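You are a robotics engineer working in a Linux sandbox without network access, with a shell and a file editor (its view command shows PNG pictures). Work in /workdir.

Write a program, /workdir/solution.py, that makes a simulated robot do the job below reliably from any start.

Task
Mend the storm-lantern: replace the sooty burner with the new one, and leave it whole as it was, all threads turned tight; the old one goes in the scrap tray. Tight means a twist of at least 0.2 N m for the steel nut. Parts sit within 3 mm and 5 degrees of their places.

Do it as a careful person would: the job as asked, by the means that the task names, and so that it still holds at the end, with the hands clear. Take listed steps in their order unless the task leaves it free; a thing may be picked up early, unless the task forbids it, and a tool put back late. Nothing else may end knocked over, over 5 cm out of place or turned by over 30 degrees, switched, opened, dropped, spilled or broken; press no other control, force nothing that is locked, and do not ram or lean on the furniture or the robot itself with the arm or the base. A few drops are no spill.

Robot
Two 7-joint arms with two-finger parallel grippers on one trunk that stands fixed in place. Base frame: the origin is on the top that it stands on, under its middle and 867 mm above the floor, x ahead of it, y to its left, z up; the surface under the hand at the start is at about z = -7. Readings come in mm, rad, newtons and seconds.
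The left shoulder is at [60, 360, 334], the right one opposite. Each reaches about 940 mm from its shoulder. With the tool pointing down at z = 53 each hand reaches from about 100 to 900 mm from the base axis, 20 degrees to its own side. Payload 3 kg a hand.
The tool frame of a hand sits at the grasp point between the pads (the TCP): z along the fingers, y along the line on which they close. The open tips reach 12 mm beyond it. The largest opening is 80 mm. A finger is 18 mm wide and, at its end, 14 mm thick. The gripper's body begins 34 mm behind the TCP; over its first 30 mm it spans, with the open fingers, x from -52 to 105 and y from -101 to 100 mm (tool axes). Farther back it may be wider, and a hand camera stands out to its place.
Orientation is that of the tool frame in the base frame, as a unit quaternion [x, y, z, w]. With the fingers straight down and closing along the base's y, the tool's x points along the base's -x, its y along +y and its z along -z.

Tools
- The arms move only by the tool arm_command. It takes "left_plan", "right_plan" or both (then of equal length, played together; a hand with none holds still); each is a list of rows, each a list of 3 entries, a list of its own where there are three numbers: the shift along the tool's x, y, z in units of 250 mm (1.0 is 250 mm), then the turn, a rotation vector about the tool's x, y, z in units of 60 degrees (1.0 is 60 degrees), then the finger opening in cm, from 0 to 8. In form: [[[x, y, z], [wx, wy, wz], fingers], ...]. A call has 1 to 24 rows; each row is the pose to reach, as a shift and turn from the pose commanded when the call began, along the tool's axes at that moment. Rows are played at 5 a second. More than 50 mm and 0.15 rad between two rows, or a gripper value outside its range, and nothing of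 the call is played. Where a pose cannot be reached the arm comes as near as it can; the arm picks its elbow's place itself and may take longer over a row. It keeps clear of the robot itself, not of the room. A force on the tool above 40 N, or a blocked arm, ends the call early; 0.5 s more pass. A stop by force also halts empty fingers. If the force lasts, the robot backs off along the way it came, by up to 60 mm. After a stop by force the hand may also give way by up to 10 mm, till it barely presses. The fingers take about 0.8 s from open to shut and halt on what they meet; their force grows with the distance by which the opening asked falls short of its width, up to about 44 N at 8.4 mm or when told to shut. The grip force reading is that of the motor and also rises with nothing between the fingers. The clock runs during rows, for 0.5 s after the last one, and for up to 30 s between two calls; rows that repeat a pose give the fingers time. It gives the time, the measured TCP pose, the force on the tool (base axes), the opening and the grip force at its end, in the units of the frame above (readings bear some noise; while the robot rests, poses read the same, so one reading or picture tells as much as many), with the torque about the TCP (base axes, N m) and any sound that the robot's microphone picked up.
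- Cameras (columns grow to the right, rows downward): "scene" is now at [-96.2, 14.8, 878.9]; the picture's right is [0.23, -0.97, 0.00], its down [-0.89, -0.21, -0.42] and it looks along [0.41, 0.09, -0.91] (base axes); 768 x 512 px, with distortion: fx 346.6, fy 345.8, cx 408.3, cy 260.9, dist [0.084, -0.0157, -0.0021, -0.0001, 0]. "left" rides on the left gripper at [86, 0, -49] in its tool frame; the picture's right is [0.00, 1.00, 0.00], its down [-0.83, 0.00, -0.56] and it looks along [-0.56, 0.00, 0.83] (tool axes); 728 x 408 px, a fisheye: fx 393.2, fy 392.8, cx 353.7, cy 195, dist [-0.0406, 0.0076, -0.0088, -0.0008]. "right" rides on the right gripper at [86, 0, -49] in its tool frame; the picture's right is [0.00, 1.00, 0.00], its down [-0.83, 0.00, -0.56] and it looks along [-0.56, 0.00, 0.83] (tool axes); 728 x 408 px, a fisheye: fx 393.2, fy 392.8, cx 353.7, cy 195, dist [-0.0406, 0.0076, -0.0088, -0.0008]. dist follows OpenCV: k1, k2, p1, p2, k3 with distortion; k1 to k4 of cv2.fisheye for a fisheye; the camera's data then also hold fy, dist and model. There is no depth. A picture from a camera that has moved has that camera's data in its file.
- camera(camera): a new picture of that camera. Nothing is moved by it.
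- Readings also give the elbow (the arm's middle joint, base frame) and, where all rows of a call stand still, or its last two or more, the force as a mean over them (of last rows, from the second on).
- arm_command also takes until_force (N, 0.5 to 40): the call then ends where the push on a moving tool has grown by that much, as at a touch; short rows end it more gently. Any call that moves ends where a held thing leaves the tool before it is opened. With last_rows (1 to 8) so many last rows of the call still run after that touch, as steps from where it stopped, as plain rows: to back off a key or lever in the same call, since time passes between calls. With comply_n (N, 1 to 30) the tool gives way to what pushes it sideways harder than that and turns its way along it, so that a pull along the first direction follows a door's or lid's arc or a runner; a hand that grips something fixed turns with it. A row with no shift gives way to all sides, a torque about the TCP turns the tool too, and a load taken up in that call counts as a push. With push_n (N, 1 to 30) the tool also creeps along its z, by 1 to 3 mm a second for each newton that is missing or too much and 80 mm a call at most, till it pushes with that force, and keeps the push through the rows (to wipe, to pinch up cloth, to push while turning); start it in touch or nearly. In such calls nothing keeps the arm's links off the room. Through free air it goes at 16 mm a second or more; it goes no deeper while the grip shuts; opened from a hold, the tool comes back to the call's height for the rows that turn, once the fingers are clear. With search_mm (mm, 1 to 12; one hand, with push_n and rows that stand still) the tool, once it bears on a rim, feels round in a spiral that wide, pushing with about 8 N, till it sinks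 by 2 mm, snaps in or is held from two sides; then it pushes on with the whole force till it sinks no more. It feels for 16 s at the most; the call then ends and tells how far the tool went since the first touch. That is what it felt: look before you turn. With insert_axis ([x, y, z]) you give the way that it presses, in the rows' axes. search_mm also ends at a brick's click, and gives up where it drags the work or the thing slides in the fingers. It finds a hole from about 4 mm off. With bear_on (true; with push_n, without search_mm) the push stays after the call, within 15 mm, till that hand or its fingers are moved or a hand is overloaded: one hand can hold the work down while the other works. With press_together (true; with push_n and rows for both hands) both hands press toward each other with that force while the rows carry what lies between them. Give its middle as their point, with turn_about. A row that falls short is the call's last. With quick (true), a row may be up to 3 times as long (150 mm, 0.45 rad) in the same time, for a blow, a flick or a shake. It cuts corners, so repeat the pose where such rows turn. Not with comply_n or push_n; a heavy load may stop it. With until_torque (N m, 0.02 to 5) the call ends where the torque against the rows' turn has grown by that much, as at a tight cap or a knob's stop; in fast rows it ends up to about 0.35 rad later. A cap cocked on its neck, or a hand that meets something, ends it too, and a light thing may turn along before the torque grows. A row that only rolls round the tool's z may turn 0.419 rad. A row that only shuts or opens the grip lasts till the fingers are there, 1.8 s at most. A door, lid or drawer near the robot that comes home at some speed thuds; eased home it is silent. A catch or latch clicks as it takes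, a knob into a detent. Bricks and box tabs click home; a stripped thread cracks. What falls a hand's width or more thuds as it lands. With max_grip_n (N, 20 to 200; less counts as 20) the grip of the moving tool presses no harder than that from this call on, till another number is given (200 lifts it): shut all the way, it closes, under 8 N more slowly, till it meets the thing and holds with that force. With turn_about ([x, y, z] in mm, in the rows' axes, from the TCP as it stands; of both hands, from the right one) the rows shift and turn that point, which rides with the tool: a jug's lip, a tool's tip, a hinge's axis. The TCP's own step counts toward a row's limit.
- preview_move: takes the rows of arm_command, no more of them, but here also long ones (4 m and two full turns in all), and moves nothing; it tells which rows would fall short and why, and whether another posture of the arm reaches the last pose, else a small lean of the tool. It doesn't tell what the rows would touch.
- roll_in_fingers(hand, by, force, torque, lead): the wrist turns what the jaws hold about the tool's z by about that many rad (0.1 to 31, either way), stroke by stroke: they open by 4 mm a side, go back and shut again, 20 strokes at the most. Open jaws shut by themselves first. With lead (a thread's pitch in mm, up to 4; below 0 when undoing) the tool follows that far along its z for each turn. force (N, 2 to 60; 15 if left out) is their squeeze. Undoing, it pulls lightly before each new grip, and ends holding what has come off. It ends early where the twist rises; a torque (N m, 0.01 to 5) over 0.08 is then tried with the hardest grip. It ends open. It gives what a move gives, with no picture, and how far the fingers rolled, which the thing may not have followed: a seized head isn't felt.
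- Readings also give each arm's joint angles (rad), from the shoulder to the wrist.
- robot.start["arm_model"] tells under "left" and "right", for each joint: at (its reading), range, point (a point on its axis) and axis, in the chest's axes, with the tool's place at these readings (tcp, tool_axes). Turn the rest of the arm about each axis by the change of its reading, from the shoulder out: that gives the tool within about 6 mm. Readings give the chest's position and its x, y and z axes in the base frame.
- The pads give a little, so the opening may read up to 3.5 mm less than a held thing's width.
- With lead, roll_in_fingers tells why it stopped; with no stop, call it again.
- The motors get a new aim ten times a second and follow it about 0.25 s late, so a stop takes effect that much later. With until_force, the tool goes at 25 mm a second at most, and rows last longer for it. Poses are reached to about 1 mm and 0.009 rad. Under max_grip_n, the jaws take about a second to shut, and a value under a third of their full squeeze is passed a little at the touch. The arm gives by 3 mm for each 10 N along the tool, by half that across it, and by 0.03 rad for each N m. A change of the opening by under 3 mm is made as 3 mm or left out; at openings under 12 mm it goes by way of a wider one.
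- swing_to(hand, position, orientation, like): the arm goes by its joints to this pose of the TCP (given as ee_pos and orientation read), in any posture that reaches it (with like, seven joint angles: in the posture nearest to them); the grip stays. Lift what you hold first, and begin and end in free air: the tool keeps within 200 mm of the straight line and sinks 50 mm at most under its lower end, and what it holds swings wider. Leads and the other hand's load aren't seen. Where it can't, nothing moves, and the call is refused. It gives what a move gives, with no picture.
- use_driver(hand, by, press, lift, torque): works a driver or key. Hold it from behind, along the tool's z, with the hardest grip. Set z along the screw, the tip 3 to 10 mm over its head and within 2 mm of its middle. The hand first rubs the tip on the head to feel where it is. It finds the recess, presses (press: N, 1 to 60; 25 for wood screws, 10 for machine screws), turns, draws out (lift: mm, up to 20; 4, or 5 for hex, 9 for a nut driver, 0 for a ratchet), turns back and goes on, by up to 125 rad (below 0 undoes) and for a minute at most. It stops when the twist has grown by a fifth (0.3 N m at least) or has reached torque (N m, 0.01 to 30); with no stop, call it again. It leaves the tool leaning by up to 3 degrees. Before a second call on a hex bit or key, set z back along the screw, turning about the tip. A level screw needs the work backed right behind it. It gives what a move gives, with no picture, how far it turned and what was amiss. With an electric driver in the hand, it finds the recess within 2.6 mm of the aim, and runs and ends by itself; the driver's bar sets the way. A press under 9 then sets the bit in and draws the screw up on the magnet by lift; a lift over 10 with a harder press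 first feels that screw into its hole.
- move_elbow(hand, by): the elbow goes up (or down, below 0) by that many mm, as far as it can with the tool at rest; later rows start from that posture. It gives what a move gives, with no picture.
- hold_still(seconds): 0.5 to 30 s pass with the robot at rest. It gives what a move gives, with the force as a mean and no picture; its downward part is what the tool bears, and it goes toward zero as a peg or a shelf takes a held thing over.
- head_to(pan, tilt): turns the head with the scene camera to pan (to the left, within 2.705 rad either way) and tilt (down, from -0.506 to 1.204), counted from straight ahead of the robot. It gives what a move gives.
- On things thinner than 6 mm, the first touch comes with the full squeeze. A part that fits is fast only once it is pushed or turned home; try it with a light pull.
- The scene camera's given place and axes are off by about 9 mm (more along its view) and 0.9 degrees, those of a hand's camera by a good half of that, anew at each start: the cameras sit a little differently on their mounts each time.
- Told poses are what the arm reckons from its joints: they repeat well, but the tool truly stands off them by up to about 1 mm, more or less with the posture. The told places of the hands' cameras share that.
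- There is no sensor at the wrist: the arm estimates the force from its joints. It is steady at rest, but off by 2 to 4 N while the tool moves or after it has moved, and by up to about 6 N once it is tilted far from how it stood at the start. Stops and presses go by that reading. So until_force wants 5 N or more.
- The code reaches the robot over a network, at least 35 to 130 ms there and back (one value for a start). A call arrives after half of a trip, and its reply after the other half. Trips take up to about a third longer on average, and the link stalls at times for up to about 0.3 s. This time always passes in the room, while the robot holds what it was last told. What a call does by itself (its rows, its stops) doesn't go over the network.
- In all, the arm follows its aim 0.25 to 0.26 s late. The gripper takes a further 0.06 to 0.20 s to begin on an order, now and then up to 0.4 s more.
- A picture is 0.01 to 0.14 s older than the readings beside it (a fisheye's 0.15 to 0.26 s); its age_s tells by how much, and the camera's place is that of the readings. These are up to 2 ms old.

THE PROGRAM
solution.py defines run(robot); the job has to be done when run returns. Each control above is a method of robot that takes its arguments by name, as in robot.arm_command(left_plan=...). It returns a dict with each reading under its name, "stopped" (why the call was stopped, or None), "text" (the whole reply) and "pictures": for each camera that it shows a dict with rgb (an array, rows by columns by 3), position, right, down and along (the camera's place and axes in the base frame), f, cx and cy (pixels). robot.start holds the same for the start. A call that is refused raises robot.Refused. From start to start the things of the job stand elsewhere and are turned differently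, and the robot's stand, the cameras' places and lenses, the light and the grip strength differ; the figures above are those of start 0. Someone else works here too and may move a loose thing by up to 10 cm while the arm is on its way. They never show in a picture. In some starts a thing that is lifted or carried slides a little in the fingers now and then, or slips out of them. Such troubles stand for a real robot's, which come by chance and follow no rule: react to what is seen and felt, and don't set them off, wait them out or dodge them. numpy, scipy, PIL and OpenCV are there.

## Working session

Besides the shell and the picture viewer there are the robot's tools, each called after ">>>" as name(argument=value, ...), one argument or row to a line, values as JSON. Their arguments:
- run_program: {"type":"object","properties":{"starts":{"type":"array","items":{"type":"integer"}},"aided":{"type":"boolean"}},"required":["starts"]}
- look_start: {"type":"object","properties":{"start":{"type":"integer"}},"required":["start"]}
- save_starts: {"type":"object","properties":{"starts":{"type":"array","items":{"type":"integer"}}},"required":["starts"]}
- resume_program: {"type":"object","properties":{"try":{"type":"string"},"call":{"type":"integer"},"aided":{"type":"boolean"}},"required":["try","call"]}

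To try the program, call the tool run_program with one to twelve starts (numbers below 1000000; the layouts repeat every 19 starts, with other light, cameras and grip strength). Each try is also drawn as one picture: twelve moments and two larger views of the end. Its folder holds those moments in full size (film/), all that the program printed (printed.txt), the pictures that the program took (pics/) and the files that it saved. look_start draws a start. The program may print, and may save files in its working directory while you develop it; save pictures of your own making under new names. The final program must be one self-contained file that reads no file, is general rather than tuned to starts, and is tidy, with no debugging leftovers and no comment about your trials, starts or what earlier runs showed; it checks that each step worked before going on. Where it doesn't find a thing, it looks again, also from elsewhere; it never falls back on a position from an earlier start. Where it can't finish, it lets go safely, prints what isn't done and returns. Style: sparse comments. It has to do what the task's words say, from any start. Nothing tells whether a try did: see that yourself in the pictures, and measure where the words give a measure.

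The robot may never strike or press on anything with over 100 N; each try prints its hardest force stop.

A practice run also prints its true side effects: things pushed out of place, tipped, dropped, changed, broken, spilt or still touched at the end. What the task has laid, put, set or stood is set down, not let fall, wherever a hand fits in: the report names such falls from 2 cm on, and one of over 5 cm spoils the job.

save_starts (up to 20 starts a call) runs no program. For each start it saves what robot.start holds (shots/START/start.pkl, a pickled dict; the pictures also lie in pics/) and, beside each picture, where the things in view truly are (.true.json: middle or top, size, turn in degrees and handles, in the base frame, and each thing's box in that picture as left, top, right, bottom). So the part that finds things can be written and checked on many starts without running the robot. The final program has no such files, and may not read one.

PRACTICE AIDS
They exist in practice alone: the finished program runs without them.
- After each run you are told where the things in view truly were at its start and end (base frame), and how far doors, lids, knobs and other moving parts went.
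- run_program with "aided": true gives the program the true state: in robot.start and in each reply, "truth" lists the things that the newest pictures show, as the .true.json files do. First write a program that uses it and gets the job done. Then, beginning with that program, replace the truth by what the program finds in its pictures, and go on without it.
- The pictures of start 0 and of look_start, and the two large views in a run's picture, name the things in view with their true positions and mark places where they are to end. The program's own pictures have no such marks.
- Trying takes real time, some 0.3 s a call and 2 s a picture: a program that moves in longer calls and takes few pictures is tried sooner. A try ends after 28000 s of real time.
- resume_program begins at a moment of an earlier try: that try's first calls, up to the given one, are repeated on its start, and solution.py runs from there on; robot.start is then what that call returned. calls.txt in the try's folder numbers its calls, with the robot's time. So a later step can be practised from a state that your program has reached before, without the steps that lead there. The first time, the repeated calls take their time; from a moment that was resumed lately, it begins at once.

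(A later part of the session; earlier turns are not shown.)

View /workdir/dev/m102.png

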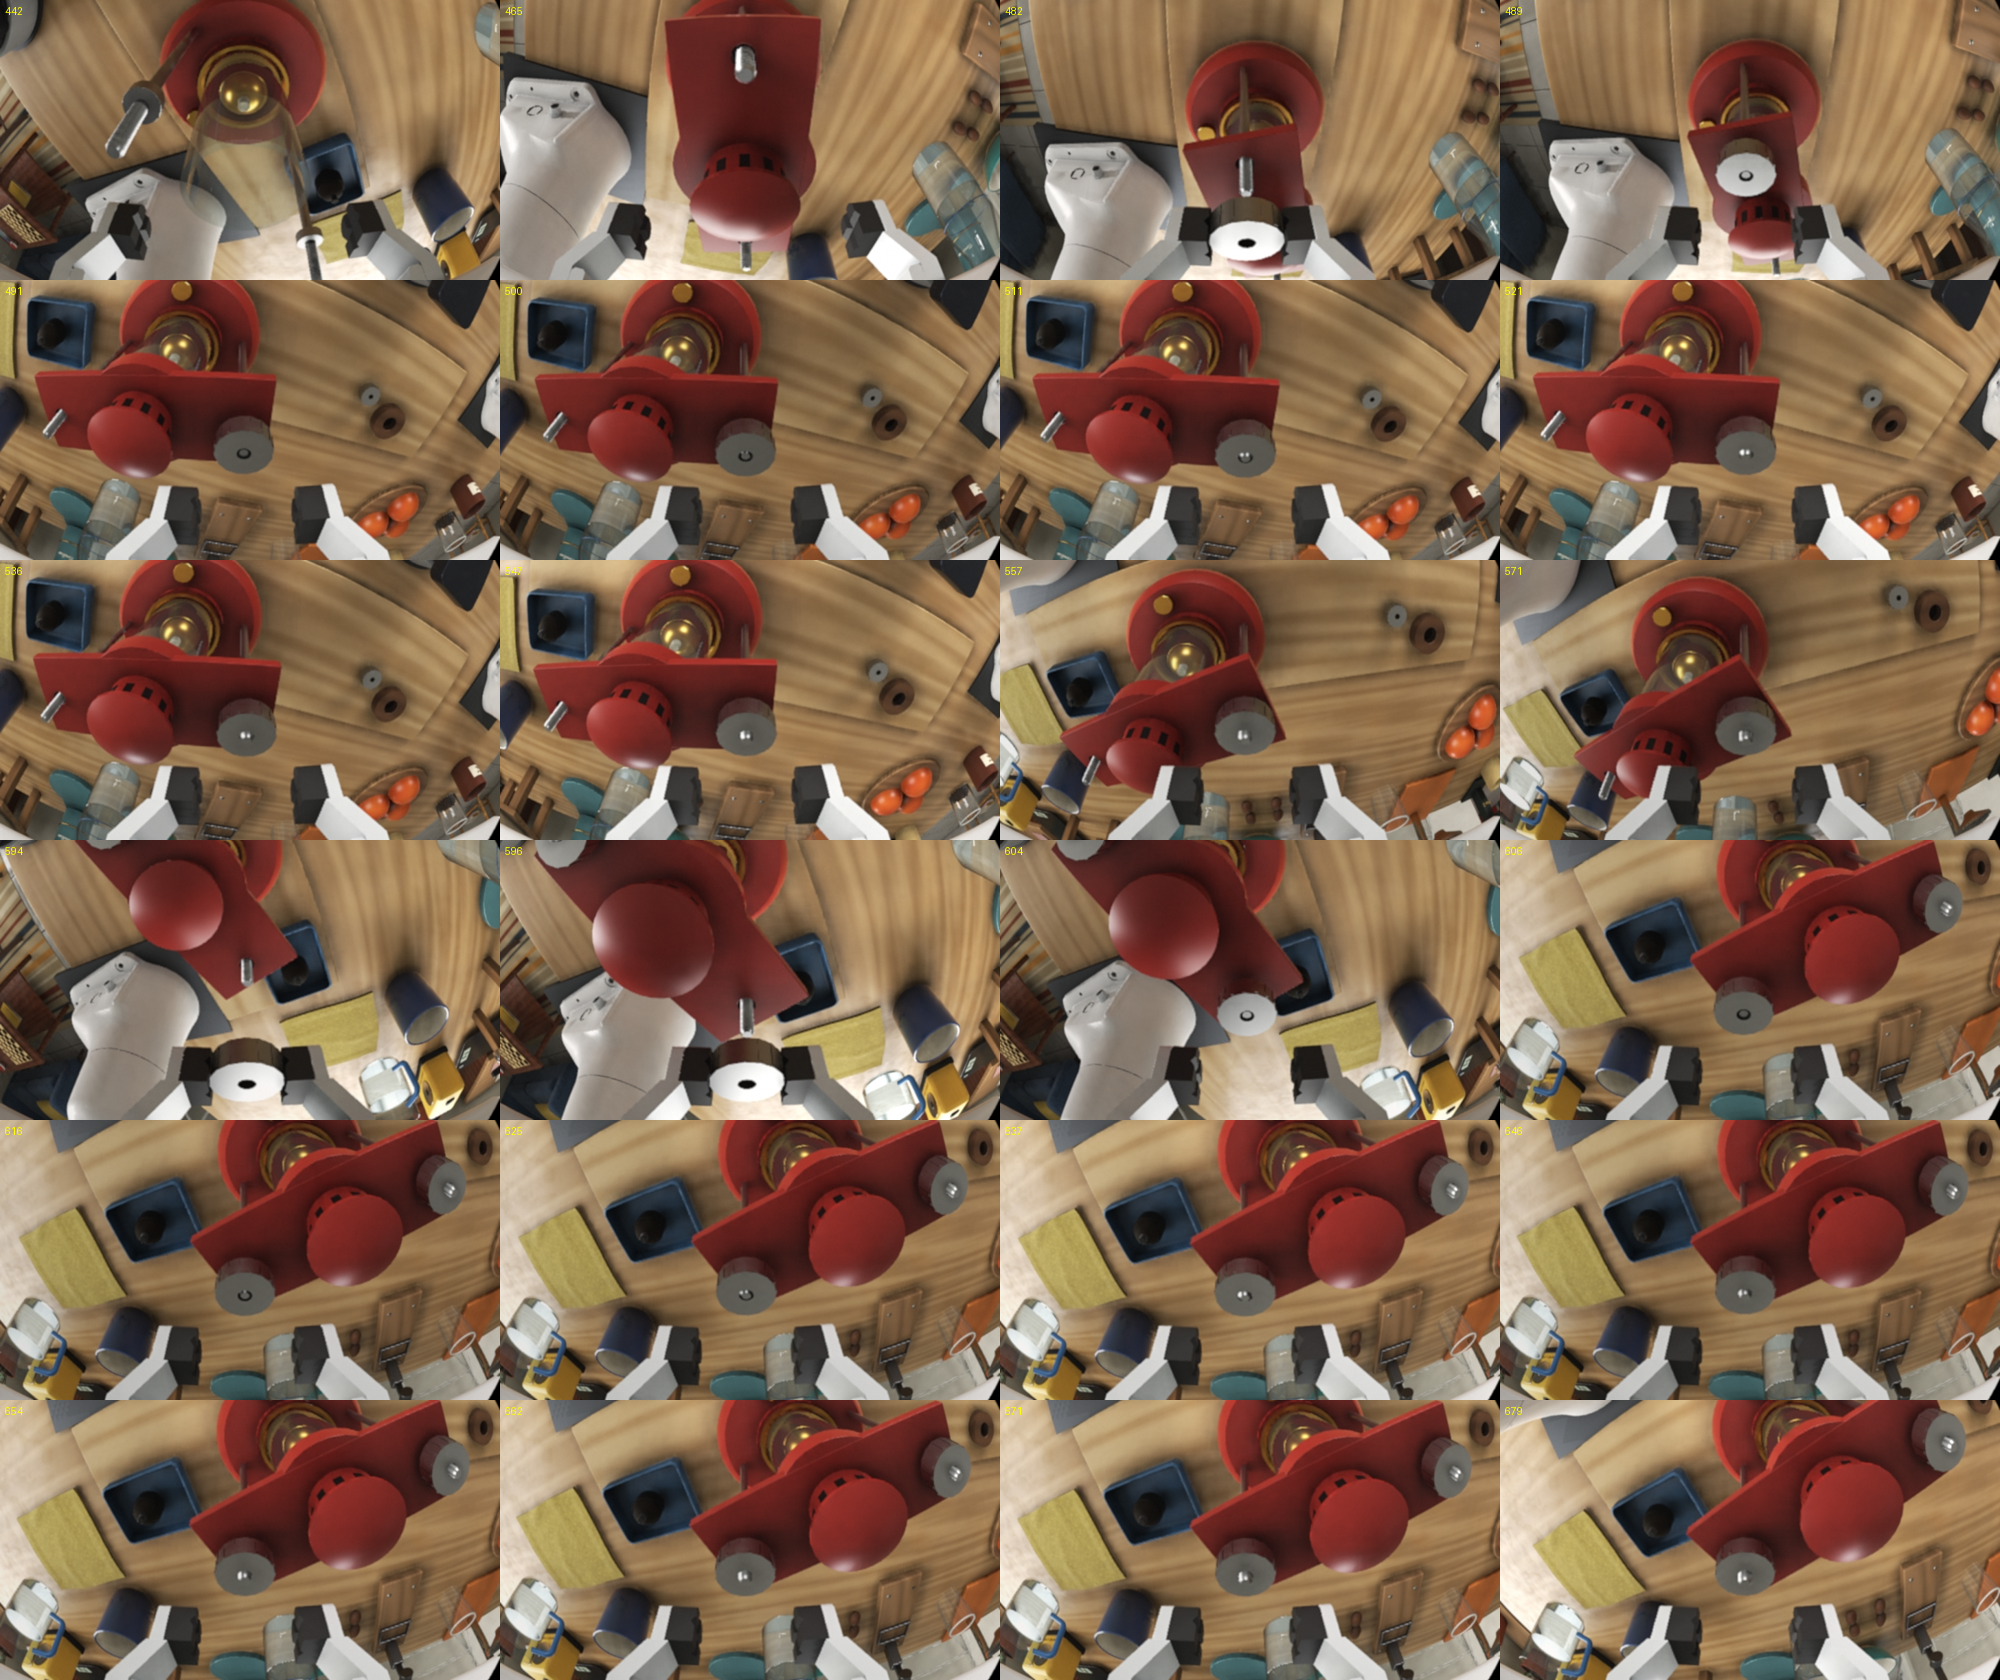

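>>> run_program(
  starts=[134,140,141,142,144,145,149,150,153],
)

```text
start 134: the program ran to its end; ended at 1207 s after 742 calls; force stops 0; side effects: none; picture: runs/048_start134/film.png
truly, at the start (base frame, mm): red lantern tank middle [248.0, -30.0, 92.0], turned -102.0 degrees; new burner middle [302.0, 185.0, 22.0], turned -39.0 degrees; glass chimney middle [248.0, -30.0, 103.0], turned -102.0 degrees; red lantern hood middle [248.0, -30.0, 172.0], turned -102.0 degrees; steel nut middle [259.0, 24.0, 172.0], turned -102.0 degrees; steel nut middle [237.0, -84.0, 172.0], turned -102.0 degrees; sooty burner middle [248.0, -30.0, 61.0], turned -102.0 degrees; scrap top [240.0, -207.0, 3.0], turned -110.0 degrees; soda maker head middle [746.0, -306.0, 316.0], turned to 80.0 degrees (shut 0.0, open 80.0); pressing cup middle [647.0, 287.0, 192.0], slid to 82.0 (shut 0.0, open 82.0); nut cracker lever middle [660.0, 17.0, 196.0], turned to -75.0 degrees (shut -75.0, open 4.0); filter top middle [754.0, -526.0, 340.0], turned -84.0 degrees; gas button middle [801.0, -300.0, 325.0], slid to -0.0 (shut 0.0, open 5.0); filter tap middle [615.0, -541.0, 177.0], turned to 0.0 degrees (shut 0.0, open 90.0); filter crock middle [732.0, -529.0, 210.0], turned -84.0 degrees; tumbler middle [601.0, 151.0, 33.0], turned -84.0 degrees
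truly, at the end (base frame, mm): red lantern tank middle [249.0, -27.0, 92.0], turned -106.0 degrees; new burner middle [249.0, -27.0, 61.0], turned 23.0 degrees; glass chimney middle [249.0, -26.0, 103.0], turned 89.0 degrees; red lantern hood middle [249.0, -27.0, 172.0], turned -106.0 degrees; steel nut middle [264.0, 26.0, 172.0], turned 90.0 degrees; steel nut middle [233.0, -80.0, 172.0], turned -109.0 degrees; sooty burner middle [241.0, -207.0, 26.0], turned -135.0 degrees; scrap top [240.0, -208.0, 3.0], turned -110.0 degrees; wind-up lamp switch middle [585.0, -725.0, 123.0], turned to -11.0 degrees (shut -11.0, open 11.0); water jug middle [438.0, -650.0, 65.0], turned 66.0 degrees; filter tap middle [615.0, -541.0, 177.0], turned to 0.0 degrees (shut 0.0, open 90.0)
truly, parts that move: soda maker head turns from 0 (shut) to 80 (open) degrees: 80 at the start, 80 to 80 on the way, 80 at the end; pressing cup slides from 0 (shut) to 82 (open) mm: 82 at the start, 82 to 82 on the way, 82 at the end; nut cracker lever turns from -75 (shut) to 4 (open) degrees: -75 at the start, -75 to -75 on the way, -75 at the end; gas button slides from 0 (shut) to 5 (open) mm: -0 at the start, -0 to -0 on the way, -0 at the end; filter tap turns from 0 (shut) to 90 (open) degrees: 0 at the start, 0 to 0 on the way, 0 at the end; wind-up lamp switch turns from -11 (shut) to 11 (open) degrees: -11 at the start, -11 to -11 on the way, -11 at the end
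A nut took a twist of 0.42 N m
A nut took a twist of 0.37 N m
The lantern is mended

start 140: the program ran to its end; ended at 180 s after 84 calls; force stops 0; side effects: none; picture: runs/048_start140/film.png
truly, at the start (base frame, mm): red lantern tank middle [225.0, -183.0, 100.0], turned -69.0 degrees; new burner middle [169.0, -20.0, 30.0], turned -67.0 degrees; glass chimney middle [225.0, -183.0, 111.0], turned -69.0 degrees; red lantern hood middle [225.0, -183.0, 180.0], turned -69.0 degrees; steel nut middle [205.0, -132.0, 180.0], turned -69.0 degrees; steel nut middle [245.0, -235.0, 180.0], turned -69.0 degrees; sooty burner middle [225.0, -183.0, 69.0], turned -69.0 degrees; scrap top [275.0, -343.0, 11.0], turned -83.0 degrees; nut cracker lever middle [639.0, 10.0, 205.0], turned to -75.0 degrees (shut -75.0, open 4.0); filter tap middle [604.0, -549.0, 186.0], turned to 0.0 degrees (shut 0.0, open 90.0); soda maker head middle [731.0, -311.0, 324.0], turned to 80.0 degrees (shut 0.0, open 80.0); soda bottle middle [552.0, -213.0, 98.0], turned -83.0 degrees; mug middle [460.0, -473.0, 44.0], turned -63.0 degrees; gas button middle [786.0, -304.0, 333.0], slid to -0.0 (shut 0.0, open 5.0); wiping cloth middle [323.0, -526.0, 1.0], its own corners [[235.0, -453.0, 5.0], [249.0, -609.0, 1.0], [406.0, -597.0, 4.0], [391.0, -441.0, 1.0]], 100% lying open; scrap tray middle [275.0, -343.0, 18.0], turned -83.0 degrees
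truly, at the end (base frame, mm): red lantern tank middle [225.0, -183.0, 100.0], turned -69.0 degrees; new burner middle [169.0, -20.0, 30.0], turned -67.0 degrees; glass chimney middle [225.0, -183.0, 111.0], turned -69.0 degrees; red lantern hood middle [225.0, -183.0, 180.0], turned -69.0 degrees; steel nut middle [205.0, -132.0, 180.0], turned -69.0 degrees; steel nut middle [245.0, -235.0, 180.0], turned -69.0 degrees; sooty burner middle [225.0, -183.0, 69.0], turned -69.0 degrees; scrap top [275.0, -343.0, 11.0], turned -83.0 degrees; wind-up lamp switch middle [578.0, -733.0, 131.0], turned to -11.0 degrees (shut -11.0, open 11.0); water jug middle [429.0, -661.0, 73.0], turned 67.0 degrees; filter tap middle [604.0, -549.0, 186.0], turned to 0.0 degrees (shut 0.0, open 90.0); wind-up lamp middle [581.0, -763.0, 63.0], turned -83.0 degrees
truly, parts that move: nut cracker lever turns from -75 (shut) to 4 (open) degrees: -75 at the start, -75 to -75 on the way, -75 at the end; filter tap turns from 0 (shut) to 90 (open) degrees: 0 at the start, 0 to 0 on the way, 0 at the end; soda maker head turns from 0 (shut) to 80 (open) degrees: 80 at the start, 80 to 80 on the way, 80 at the end; gas button slides from 0 (shut) to 5 (open) mm: -0 at the start, -0 to -0 on the way, -0 at the end; wind-up lamp switch turns from -11 (shut) to 11 (open) degrees: -11 at the start, -11 to -11 on the way, -11 at the end; pressing cup slides from 0 (shut) to 82 (open) mm: 82 at the start, 82 to 82 on the way, 82 at the end
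Stopped: the lantern was not found
Not done: find the lantern, the tray and the new burner; plan where to set things aside; get the new burner ready; undo a nut and set it aside; undo a nut and set it aside; take the hood off; take the chimney off; pick up a nut that has fallen; pick up a nut that has fallen; put the sooty burner in the scrap tray; fit the new burner; fit the chimney; fit the hood; put a nut on and run it down; put a nut on and run it down; tighten a nut; tighten a nut; make sure that the new burner sits in its socket; make sure that the new burner sits in its socket; put the sooty burner back in the tray if it had to make way

start 141: the program ran to its end; ended at 1326 s after 810 calls; force stops 0; side effects: none; picture: runs/048_start141/film.png
truly, at the start (base frame, mm): red lantern tank middle [276.0, 39.0, 102.0], turned -91.0 degrees; new burner middle [171.0, 290.0, 32.0], turned 152.0 degrees; glass chimney middle [276.0, 39.0, 113.0], turned -91.0 degrees; red lantern hood middle [276.0, 39.0, 182.0], turned -91.0 degrees; steel nut middle [276.0, 94.0, 182.0], turned -91.0 degrees; steel nut middle [275.0, -16.0, 182.0], turned -91.0 degrees; sooty burner middle [276.0, 39.0, 71.0], turned -91.0 degrees; scrap top [331.0, -131.0, 13.0], turned -83.0 degrees; filter top middle [747.0, -328.0, 350.0], turned -83.0 degrees; filter tap middle [608.0, -345.0, 187.0], turned to 0.0 degrees (shut 0.0, open 90.0); soda maker head middle [735.0, -107.0, 326.0], turned to 80.0 degrees (shut 0.0, open 80.0); nut cracker lever middle [645.0, 214.0, 206.0], turned to -75.0 degrees (shut -75.0, open 4.0); filter crock middle [724.0, -330.0, 220.0], turned -83.0 degrees; gas button middle [790.0, -101.0, 334.0], slid to -0.0 (shut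 0.0, open 5.0); filter stand middle [754.0, -327.0, 72.0], turned -83.0 degrees; soda bottle middle [557.0, -8.0, 100.0], turned -83.0 degrees
truly, at the end (base frame, mm): red lantern tank middle [270.0, 40.0, 102.0], turned -95.0 degrees; new burner middle [270.0, 40.0, 71.0], turned -92.0 degrees; glass chimney middle [269.0, 41.0, 113.0], turned 107.0 degrees; red lantern hood middle [270.0, 41.0, 182.0], turned -95.0 degrees; steel nut middle [275.0, 95.0, 182.0], turned -38.0 degrees; steel nut middle [265.0, -14.0, 182.0], turned 131.0 degrees; sooty burner middle [331.0, -133.0, 36.0], turned 163.0 degrees; scrap top [331.0, -131.0, 13.0], turned -83.0 degrees; coffee bean jar middle [395.0, 788.0, 50.0], turned -83.0 degrees; coffee caddy middle [277.0, 683.0, 42.0], turned -83.0 degrees; wind-up lamp switch middle [580.0, -529.0, 133.0], turned to -11.0 degrees (shut -11.0, open 11.0)
truly, parts that move: filter tap turns from 0 (shut) to 90 (open) degrees: 0 at the start, 0 to 0 on the way, 0 at the end; soda maker head turns from 0 (shut) to 80 (open) degrees: 80 at the start, 80 to 80 on the way, 80 at the end; nut cracker lever turns from -75 (shut) to 4 (open) degrees: -75 at the start, -75 to -75 on the way, -75 at the end; gas button slides from 0 (shut) to 5 (open) mm: -0 at the start, -0 to -0 on the way, -0 at the end; wind-up lamp switch turns from -11 (shut) to 11 (open) degrees: -11 at the start, -11 to -11 on the way, -11 at the end; pressing cup slides from 0 (shut) to 82 (open) mm: 82 at the start, 82 to 82 on the way, 82 at the end; lamp crank turns from 0 (shut) to 360 (open) degrees: -0 at the start, -0 to -0 on the way, -0 at the end
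Trying again: the new burner is not where it was
A nut took a twist of 0.26 N m
A nut took a twist of 0.28 N m
The lantern is mended

start 142: the program ran to its end; ended at 1273 s after 803 calls; force stops 0; side effects: none; picture: runs/048_start142/film.png
truly, at the start (base frame, mm): red lantern tank middle [219.0, -134.0, 93.0], turned -65.0 degrees; new burner middle [150.0, 46.0, 23.0], turned -78.0 degrees; glass chimney middle [219.0, -134.0, 104.0], turned -65.0 degrees; red lantern hood middle [219.0, -134.0, 173.0], turned -65.0 degrees; steel nut middle [196.0, -85.0, 173.0], turned -65.0 degrees; steel nut middle [243.0, -184.0, 173.0], turned -65.0 degrees; sooty burner middle [219.0, -134.0, 62.0], turned -65.0 degrees; scrap top [311.0, -290.0, 4.0], turned -148.0 degrees; nut cracker lever middle [638.0, -40.0, 198.0], turned to -75.0 degrees (shut -75.0, open 4.0); pressing cup middle [589.0, 226.0, 193.0], slid to 82.0 (shut 0.0, open 82.0); scrap tray middle [311.0, -290.0, 11.0], turned -148.0 degrees; soda bottle middle [579.0, -271.0, 91.0], turned -76.0 degrees; mug middle [519.0, -540.0, 37.0], turned -56.0 degrees; filter tap middle [671.0, -598.0, 179.0], turned to 0.0 degrees (shut 0.0, open 90.0); soda maker head middle [768.0, -347.0, 317.0], turned to 80.0 degrees (shut 0.0, open 80.0); tumbler middle [562.0, 86.0, 34.0], turned -76.0 degrees
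truly, at the end (base frame, mm): red lantern tank middle [222.0, -135.0, 93.0], turned -65.0 degrees; new burner middle [222.0, -135.0, 62.0], turned -53.0 degrees; glass chimney middle [222.0, -136.0, 104.0], turned 117.0 degrees; red lantern hood middle [222.0, -135.0, 173.0], turned -65.0 degrees; steel nut middle [198.0, -85.0, 173.0], turned 46.0 degrees; steel nut middle [245.0, -185.0, 173.0], turned -77.0 degrees; sooty burner middle [313.0, -290.0, 27.0], turned -52.0 degrees; scrap top [312.0, -290.0, 4.0], turned -148.0 degrees; water jug middle [510.0, -731.0, 66.0], turned 74.0 degrees; filter tap middle [671.0, -598.0, 179.0], turned to 0.0 degrees (shut 0.0, open 90.0); wind-up lamp switch middle [667.0, -785.0, 124.0], turned to -11.0 degrees (shut -11.0, open 11.0)
truly, parts that move: nut cracker lever turns from -75 (shut) to 4 (open) degrees: -75 at the start, -75 to -75 on the way, -75 at the end; pressing cup slides from 0 (shut) to 82 (open) mm: 82 at the start, 82 to 82 on the way, 82 at the end; filter tap turns from 0 (shut) to 90 (open) degrees: 0 at the start, 0 to 0 on the way, 0 at the end; soda maker head turns from 0 (shut) to 80 (open) degrees: 80 at the start, 80 to 80 on the way, 80 at the end; wind-up lamp switch turns from -11 (shut) to 11 (open) degrees: -11 at the start, -11 to -11 on the way, -11 at the end
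Trying again: the hood is not where it was
A nut took a twist of 0.28 N m
A nut took a twist of 0.42 N m
The lantern is mended

start 144: the program ran to its end; ended at 1227 s after 738 calls; force stops 0; side effects: none; picture: runs/048_start144/film.png
truly, at the start (base frame, mm): red lantern tank middle [260.0, 55.0, 96.0], turned -79.0 degrees; new burner middle [366.0, 315.0, 10.0], turned -12.0 degrees; glass chimney middle [260.0, 55.0, 107.0], turned -79.0 degrees; red lantern hood middle [260.0, 55.0, 176.0], turned -79.0 degrees; steel nut middle [250.0, 109.0, 176.0], turned -79.0 degrees; steel nut middle [271.0, 1.0, 176.0], turned -79.0 degrees; sooty burner middle [260.0, 55.0, 65.0], turned -79.0 degrees; scrap top [309.0, -89.0, 7.0], turned -84.0 degrees; soda maker head middle [738.0, -80.0, 320.0], turned to 80.0 degrees (shut 0.0, open 80.0); nut cracker lever middle [642.0, 239.0, 200.0], turned to -75.0 degrees (shut -75.0, open 4.0); filter top middle [753.0, -300.0, 344.0], turned -82.0 degrees; pressing cup middle [621.0, 509.0, 196.0], slid to 82.0 (shut 0.0, open 82.0); gas button middle [793.0, -73.0, 328.0], slid to -0.0 (shut 0.0, open 5.0); filter tap middle [615.0, -320.0, 181.0], turned to 0.0 degrees (shut 0.0, open 90.0); filter crock middle [731.0, -303.0, 214.0], turned -82.0 degrees; tumbler middle [579.0, 372.0, 37.0], turned -82.0 degrees
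truly, at the end (base frame, mm): red lantern tank middle [261.0, 57.0, 96.0], turned -80.0 degrees; new burner middle [261.0, 58.0, 65.0], turned 73.0 degrees; glass chimney middle [261.0, 57.0, 107.0], turned 85.0 degrees; red lantern hood middle [261.0, 58.0, 176.0], turned -80.0 degrees; steel nut middle [251.0, 111.0, 176.0], turned 15.0 degrees; steel nut middle [271.0, 3.0, 176.0], turned -15.0 degrees; sooty burner middle [310.0, -88.0, 30.0], turned -7.0 degrees; scrap top [310.0, -89.0, 7.0], turned -84.0 degrees; coffee bean jar middle [382.0, 809.0, 44.0], turned -82.0 degrees; pressing cup middle [621.0, 509.0, 196.0], slid to 82.0 (shut 0.0, open 82.0); coffee caddy middle [266.0, 702.0, 37.0], turned -82.0 degrees
truly, parts that move: soda maker head turns from 0 (shut) to 80 (open) degrees: 80 at the start, 80 to 80 on the way, 80 at the end; nut cracker lever turns from -75 (shut) to 4 (open) degrees: -75 at the start, -75 to -75 on the way, -75 at the end; pressing cup slides from 0 (shut) to 82 (open) mm: 82 at the start, 82 to 82 on the way, 82 at the end; gas button slides from 0 (shut) to 5 (open) mm: -0 at the start, -0 to -0 on the way, -0 at the end; filter tap turns from 0 (shut) to 90 (open) degrees: 0 at the start, 0 to 0 on the way, 0 at the end; wind-up lamp switch turns from -11 (shut) to 11 (open) degrees: -11 at the start, -11 to -11 on the way, -11 at the end; lamp crank turns from 0 (shut) to 360 (open) degrees: -0 at the start, -0 to -0 on the way, -0 at the end
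A nut took a twist of 0.39 N m
A nut took a twist of 0.42 N m
The lantern is mended

start 145: the program ran to its end; ended at 615 s after 145 calls; force stops 0; side effects: none; picture: runs/048_start145/film.png
truly, at the start (base frame, mm): red lantern tank middle [237.0, -95.0, 95.0], turned -56.0 degrees; new burner middle [188.0, 38.0, 26.0], turned 54.0 degrees; glass chimney middle [237.0, -95.0, 107.0], turned -56.0 degrees; red lantern hood middle [237.0, -95.0, 175.0], turned -56.0 degrees; steel nut middle [206.0, -49.0, 175.0], turned -56.0 degrees; steel nut middle [267.0, -141.0, 175.0], turned -56.0 degrees; sooty burner middle [237.0, -95.0, 64.0], turned -56.0 degrees; scrap top [289.0, -254.0, 7.0], turned 78.0 degrees; nut cracker lever middle [680.0, -25.0, 200.0], turned to -75.0 degrees (shut -75.0, open 4.0); mug middle [529.0, -517.0, 40.0], turned -60.0 degrees; soda bottle middle [606.0, -252.0, 94.0], turned -80.0 degrees; pressing cup middle [646.0, 243.0, 195.0], slid to 82.0 (shut 0.0, open 82.0); filter tap middle [677.0, -585.0, 181.0], turned to 0.0 degrees (shut 0.0, open 90.0); scrap tray middle [289.0, -254.0, 14.0], turned 78.0 degrees; soda maker head middle [790.0, -340.0, 320.0], turned to 80.0 degrees (shut 0.0, open 80.0); wiping cloth middle [395.0, -579.0, -4.0], its own corners [[303.0, -511.0, 0.0], [326.0, -666.0, -4.0], [482.0, -645.0, -1.0], [458.0, -489.0, -4.0]], 100% lying open
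truly, at the end (base frame, mm): red lantern tank middle [237.0, -95.0, 95.0], turned -56.0 degrees; new burner middle [169.0, -17.0, 26.0], turned 70.0 degrees; glass chimney middle [237.0, -95.0, 107.0], turned -56.0 degrees; red lantern hood middle [237.0, -95.0, 175.0], turned -56.0 degrees; steel nut middle [206.0, -49.0, 175.0], turned -56.0 degrees; steel nut middle [267.0, -141.0, 175.0], turned -56.0 degrees; sooty burner middle [237.0, -95.0, 64.0], turned -56.0 degrees; scrap top [289.0, -254.0, 7.0], turned 78.0 degrees; water jug middle [509.0, -707.0, 69.0], turned 70.0 degrees; wind-up lamp switch middle [662.0, -771.0, 126.0], turned to -11.0 degrees (shut -11.0, open 11.0); filter tap middle [677.0, -585.0, 181.0], turned to 0.0 degrees (shut 0.0, open 90.0)
truly, parts that move: nut cracker lever turns from -75 (shut) to 4 (open) degrees: -75 at the start, -75 to -75 on the way, -75 at the end; pressing cup slides from 0 (shut) to 82 (open) mm: 82 at the start, 82 to 82 on the way, 82 at the end; filter tap turns from 0 (shut) to 90 (open) degrees: 0 at the start, 0 to 0 on the way, 0 at the end; soda maker head turns from 0 (shut) to 80 (open) degrees: 80 at the start, 80 to 80 on the way, 80 at the end; wind-up lamp switch turns from -11 (shut) to 11 (open) degrees: -11 at the start, -11 to -11 on the way, -11 at the end
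Trying again: the new burner is not where it was
Trying again: no hand can get at the new burner
Trying again: no hand can get at the new burner
Trying again: no hand can get at the new burner
Trying again: no hand can get at the new burner
Trying again: no hand can get at the new burner
Trying again: no hand can get at the new burner
Trying again: no hand can get at the new burner
Trying again: no hand can get at the new burner
Trying again: no hand can get at the new burner
Trying again: no hand can get at the new burner
Trying again: no hand can get at the new burner
Trying again: no hand can get at the new burner
Trying again: no hand can get at the new burner
Trying again: no hand can get at the new burner
Trying again: no hand can get at the new burner
Trying again: no hand can get at the new burner
Trying again: no hand can get at the new burner
Trying again: no hand can get at the new burner
Trying again: no hand can get at the new burner
Trying again: no hand can get at the new burner
Trying again: no hand can get at the new burner
Trying again: no hand can get at the new burner
Trying again: no hand can get at the new burner
Trying again: no hand can get at the new burner
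Trying again: no hand can get at the new burner
Trying again: no hand can get at the new burner
Trying again: no hand can get at the new burner
Trying again: no hand can get at the new burner
Trying again: no hand can get at the new burner
Stopped: it went wrong too often
Not done: get the new burner ready; undo a nut and set it aside; undo a nut and set it aside; take the hood off; take the chimney off; pick up a nut that has fallen; pick up a nut that has fallen; put the sooty burner in the scrap tray; fit the new burner; fit the chimney; fit the hood; put a nut on and run it down; put a nut on and run it down; tighten a nut; tighten a nut; make sure that the new burner sits in its socket; make sure that the new burner sits in its socket; put the sooty burner back in the tray if it had to make way

start 149: the program ran to its end; ended at 2344 s after 1476 calls; force stops 0; side effects: none; picture: runs/048_start149/film.png
truly, at the start (base frame, mm): red lantern tank middle [293.0, 372.0, 92.0], turned -96.0 degrees; new burner middle [438.0, 532.0, 13.0], turned -75.0 degrees; glass chimney middle [293.0, 372.0, 103.0], turned -96.0 degrees; red lantern hood middle [293.0, 372.0, 172.0], turned -96.0 degrees; steel nut middle [299.0, 427.0, 172.0], turned -96.0 degrees; steel nut middle [287.0, 317.0, 172.0], turned -96.0 degrees; sooty burner middle [293.0, 372.0, 61.0], turned -96.0 degrees; scrap top [302.0, 125.0, 3.0], turned -96.0 degrees; soda maker head middle [699.0, -4.0, 316.0], turned to 80.0 degrees (shut 0.0, open 80.0); gas button middle [753.0, -12.0, 325.0], slid to -0.0 (shut 0.0, open 5.0); soda bottle middle [553.0, 139.0, 90.0], turned -99.0 degrees; filter tap middle [513.0, -199.0, 177.0], turned to 0.0 degrees (shut 0.0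, open 90.0); soda maker middle [691.0, -3.0, 155.0], turned -99.0 degrees; filter top middle [651.0, -220.0, 340.0], turned -99.0 degrees; nut cracker lever middle [697.0, 330.0, 196.0], turned to -75.0 degrees (shut -75.0, open 4.0); filter crock middle [629.0, -216.0, 210.0], turned -99.0 degrees
truly, at the end (base frame, mm): red lantern tank middle [299.0, 382.0, 92.0], turned -101.0 degrees; new burner middle [299.0, 381.0, 61.0], turned -170.0 degrees; glass chimney middle [298.0, 381.0, 103.0], turned -145.0 degrees; red lantern hood middle [298.0, 382.0, 172.0], turned -102.0 degrees; steel nut middle [309.0, 436.0, 172.0], turned 33.0 degrees; steel nut middle [288.0, 328.0, 172.0], turned 39.0 degrees; sooty burner middle [304.0, 125.0, 26.0], turned -72.0 degrees; scrap top [304.0, 126.0, 3.0], turned -96.0 degrees; coffee caddy middle [468.0, 880.0, 33.0], turned -99.0 degrees
truly, parts that move: soda maker head turns from 0 (shut) to 80 (open) degrees: 80 at the start, 80 to 80 on the way, 80 at the end; gas button slides from 0 (shut) to 5 (open) mm: -0 at the start, -0 to -0 on the way, -0 at the end; filter tap turns from 0 (shut) to 90 (open) degrees: 0 at the start, 0 to 0 on the way, 0 at the end; nut cracker lever turns from -75 (shut) to 4 (open) degrees: -75 at the start, -75 to -75 on the way, -75 at the end; wind-up lamp switch turns from -11 (shut) to 11 (open) degrees: -11 at the start, -11 to -11 on the way, -11 at the end; lamp crank turns from 0 (shut) to 360 (open) degrees: -0 at the start, -0 to -0 on the way, -0 at the end; kitchen scale tare button slides from 0 (shut) to 2 (open) mm: -0 at the start, -0 to -0 on the way, -0 at the end; pressing cup slides from 0 (shut) to 82 (open) mm: 82 at the start, 82 to 82 on the way, 82 at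 the end
Trying again: the nut has not followed its thread
Trying again: a pose was out of reach
Trying again: the nut has not followed its thread
Trying again: the nut left the fingers
A nut took a twist of 0.42 N m
A nut took a twist of 0.48 N m
The lantern is mended

start 150: the program ran to its end; ended at 1848 s after 1024 calls; force stops 0; side effects: none; picture: runs/048_start150/film.png
truly, at the start (base frame, mm): red lantern tank middle [250.0, 7.0, 101.0], turned -67.0 degrees; new burner middle [220.0, 317.0, 32.0], turned 8.0 degrees; glass chimney middle [250.0, 7.0, 113.0], turned -67.0 degrees; red lantern hood middle [250.0, 7.0, 181.0], turned -67.0 degrees; steel nut middle [228.0, 58.0, 181.0], turned -67.0 degrees; steel nut middle [271.0, -43.0, 181.0], turned -67.0 degrees; sooty burner middle [250.0, 7.0, 71.0], turned -67.0 degrees; scrap top [323.0, -217.0, 13.0], turned -81.0 degrees; filter tap middle [621.0, -422.0, 187.0], turned to 0.0 degrees (shut 0.0, open 90.0); filter top middle [759.0, -400.0, 350.0], turned -81.0 degrees; soda maker head middle [740.0, -180.0, 326.0], turned to 80.0 degrees (shut 0.0, open 80.0); nut cracker lever middle [639.0, 138.0, 206.0], turned to -75.0 degrees (shut -75.0, open 4.0); gas button middle [795.0, -172.0, 334.0], slid to -0.0 (shut 0.0, open 5.0); filter crock middle [737.0, -404.0, 220.0], turned -81.0 degrees; pressing cup middle [613.0, 407.0, 201.0], slid to 82.0 (shut 0.0, open 82.0); mug middle [474.0, -350.0, 46.0], turned -61.0 degrees
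truly, at the end (base frame, mm): red lantern tank middle [245.0, 11.0, 101.0], turned -72.0 degrees; new burner middle [245.0, 10.0, 71.0], turned 40.0 degrees; glass chimney middle [245.0, 11.0, 113.0], turned -20.0 degrees; red lantern hood middle [244.0, 11.0, 181.0], turned -72.0 degrees; steel nut middle [228.0, 63.0, 181.0], turned -135.0 degrees; steel nut middle [262.0, -42.0, 181.0], turned 112.0 degrees; sooty burner middle [322.0, -218.0, 36.0], turned -97.0 degrees; scrap top [323.0, -217.0, 13.0], turned -81.0 degrees; coffee bean jar middle [370.0, 703.0, 50.0], turned -81.0 degrees; wind-up lamp switch middle [600.0, -607.0, 133.0], turned to -11.0 degrees (shut -11.0, open 11.0); water jug middle [449.0, -539.0, 75.0], turned 69.0 degrees
truly, parts that move: filter tap turns from 0 (shut) to 90 (open) degrees: 0 at the start, 0 to 0 on the way, 0 at the end; soda maker head turns from 0 (shut) to 80 (open) degrees: 80 at the start, 80 to 80 on the way, 80 at the end; nut cracker lever turns from -75 (shut) to 4 (open) degrees: -75 at the start, -75 to -75 on the way, -75 at the end; gas button slides from 0 (shut) to 5 (open) mm: -0 at the start, -0 to -0 on the way, -0 at the end; pressing cup slides from 0 (shut) to 82 (open) mm: 82 at the start, 82 to 82 on the way, 82 at the end; wind-up lamp switch turns from -11 (shut) to 11 (open) degrees: -11 at the start, -11 to -11 on the way, -11 at the end; lamp crank turns from 0 (shut) to 360 (open) degrees: -0 at the start, -0 to -0 on the way, -0 at the end
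Trying again: the nut left the fingers
Trying again: the nut left the fingers
Trying again: no hand can get at the nut
Trying again: no hand can get at the nut
Trying again: the fingers did not close on the nut
Trying again: no hand can get at the nut
Trying again: the hand met something
Trying again: no hand can get at the nut
Trying again: no hand can get at the nut
Trying again: no hand can get at the nut
A nut took a twist of 0.42 N m
A nut took a twist of 0.32 N m
The lantern is mended

start 153: the program ran to its end; ended at 1178 s after 718 calls; force stops 0; side effects: none; picture: runs/048_start153/film.png
truly, at the start (base frame, mm): red lantern tank middle [248.0, -30.0, 97.0], turned -102.0 degrees; new burner middle [302.0, 185.0, 27.0], turned -39.0 degrees; glass chimney middle [248.0, -30.0, 108.0], turned -102.0 degrees; red lantern hood middle [248.0, -30.0, 177.0], turned -102.0 degrees; steel nut middle [259.0, 24.0, 177.0], turned -102.0 degrees; steel nut middle [237.0, -84.0, 177.0], turned -102.0 degrees; sooty burner middle [248.0, -30.0, 66.0], turned -102.0 degrees; scrap top [240.0, -207.0, 8.0], turned -110.0 degrees; soda maker head middle [746.0, -306.0, 321.0], turned to 80.0 degrees (shut 0.0, open 80.0); nut cracker lever middle [660.0, 17.0, 201.0], turned to -75.0 degrees (shut -75.0, open 4.0); gas button middle [801.0, -300.0, 329.0], slid to -0.0 (shut 0.0, open 5.0); filter top middle [754.0, -526.0, 345.0], turned -84.0 degrees; filter tap middle [615.0, -541.0, 182.0], turned to 0.0 degrees (shut 0.0, open 90.0); filter crock middle [732.0, -529.0, 215.0], turned -84.0 degrees; pressing cup middle [647.0, 287.0, 197.0], slid to 82.0 (shut 0.0, open 82.0); soda maker middle [738.0, -307.0, 160.0], turned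 -84.0 degrees
truly, at the end (base frame, mm): red lantern tank middle [249.0, -28.0, 97.0], turned -104.0 degrees; new burner middle [249.0, -28.0, 66.0], turned 26.0 degrees; glass chimney middle [250.0, -28.0, 108.0], turned 99.0 degrees; red lantern hood middle [250.0, -28.0, 177.0], turned -104.0 degrees; steel nut middle [263.0, 25.0, 177.0], turned 100.0 degrees; steel nut middle [236.0, -82.0, 177.0], turned 82.0 degrees; sooty burner middle [240.0, -208.0, 31.0], turned -14.0 degrees; scrap top [240.0, -208.0, 8.0], turned -110.0 degrees; wind-up lamp switch middle [585.0, -725.0, 128.0], turned to -11.0 degrees (shut -11.0, open 11.0); water jug middle [438.0, -650.0, 70.0], turned 66.0 degrees; filter tap middle [615.0, -541.0, 182.0], turned to 0.0 degrees (shut 0.0, open 90.0); wind-up lamp middle [588.0, -755.0, 60.0], turned -84.0 degrees
truly, parts that move: soda maker head turns from 0 (shut) to 80 (open) degrees: 80 at the start, 80 to 80 on the way, 80 at the end; nut cracker lever turns from -75 (shut) to 4 (open) degrees: -75 at the start, -75 to -75 on the way, -75 at the end; gas button slides from 0 (shut) to 5 (open) mm: -0 at the start, -0 to -0 on the way, -0 at the end; filter tap turns from 0 (shut) to 90 (open) degrees: 0 at the start, 0 to 0 on the way, 0 at the end; pressing cup slides from 0 (shut) to 82 (open) mm: 82 at the start, 82 to 82 on the way, 82 at the end; wind-up lamp switch turns from -11 (shut) to 11 (open) degrees: -11 at the start, -11 to -11 on the way, -11 at the end
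A nut took a twist of 0.43 N m
A nut took a twist of 0.35 N m
The lantern is mended
```

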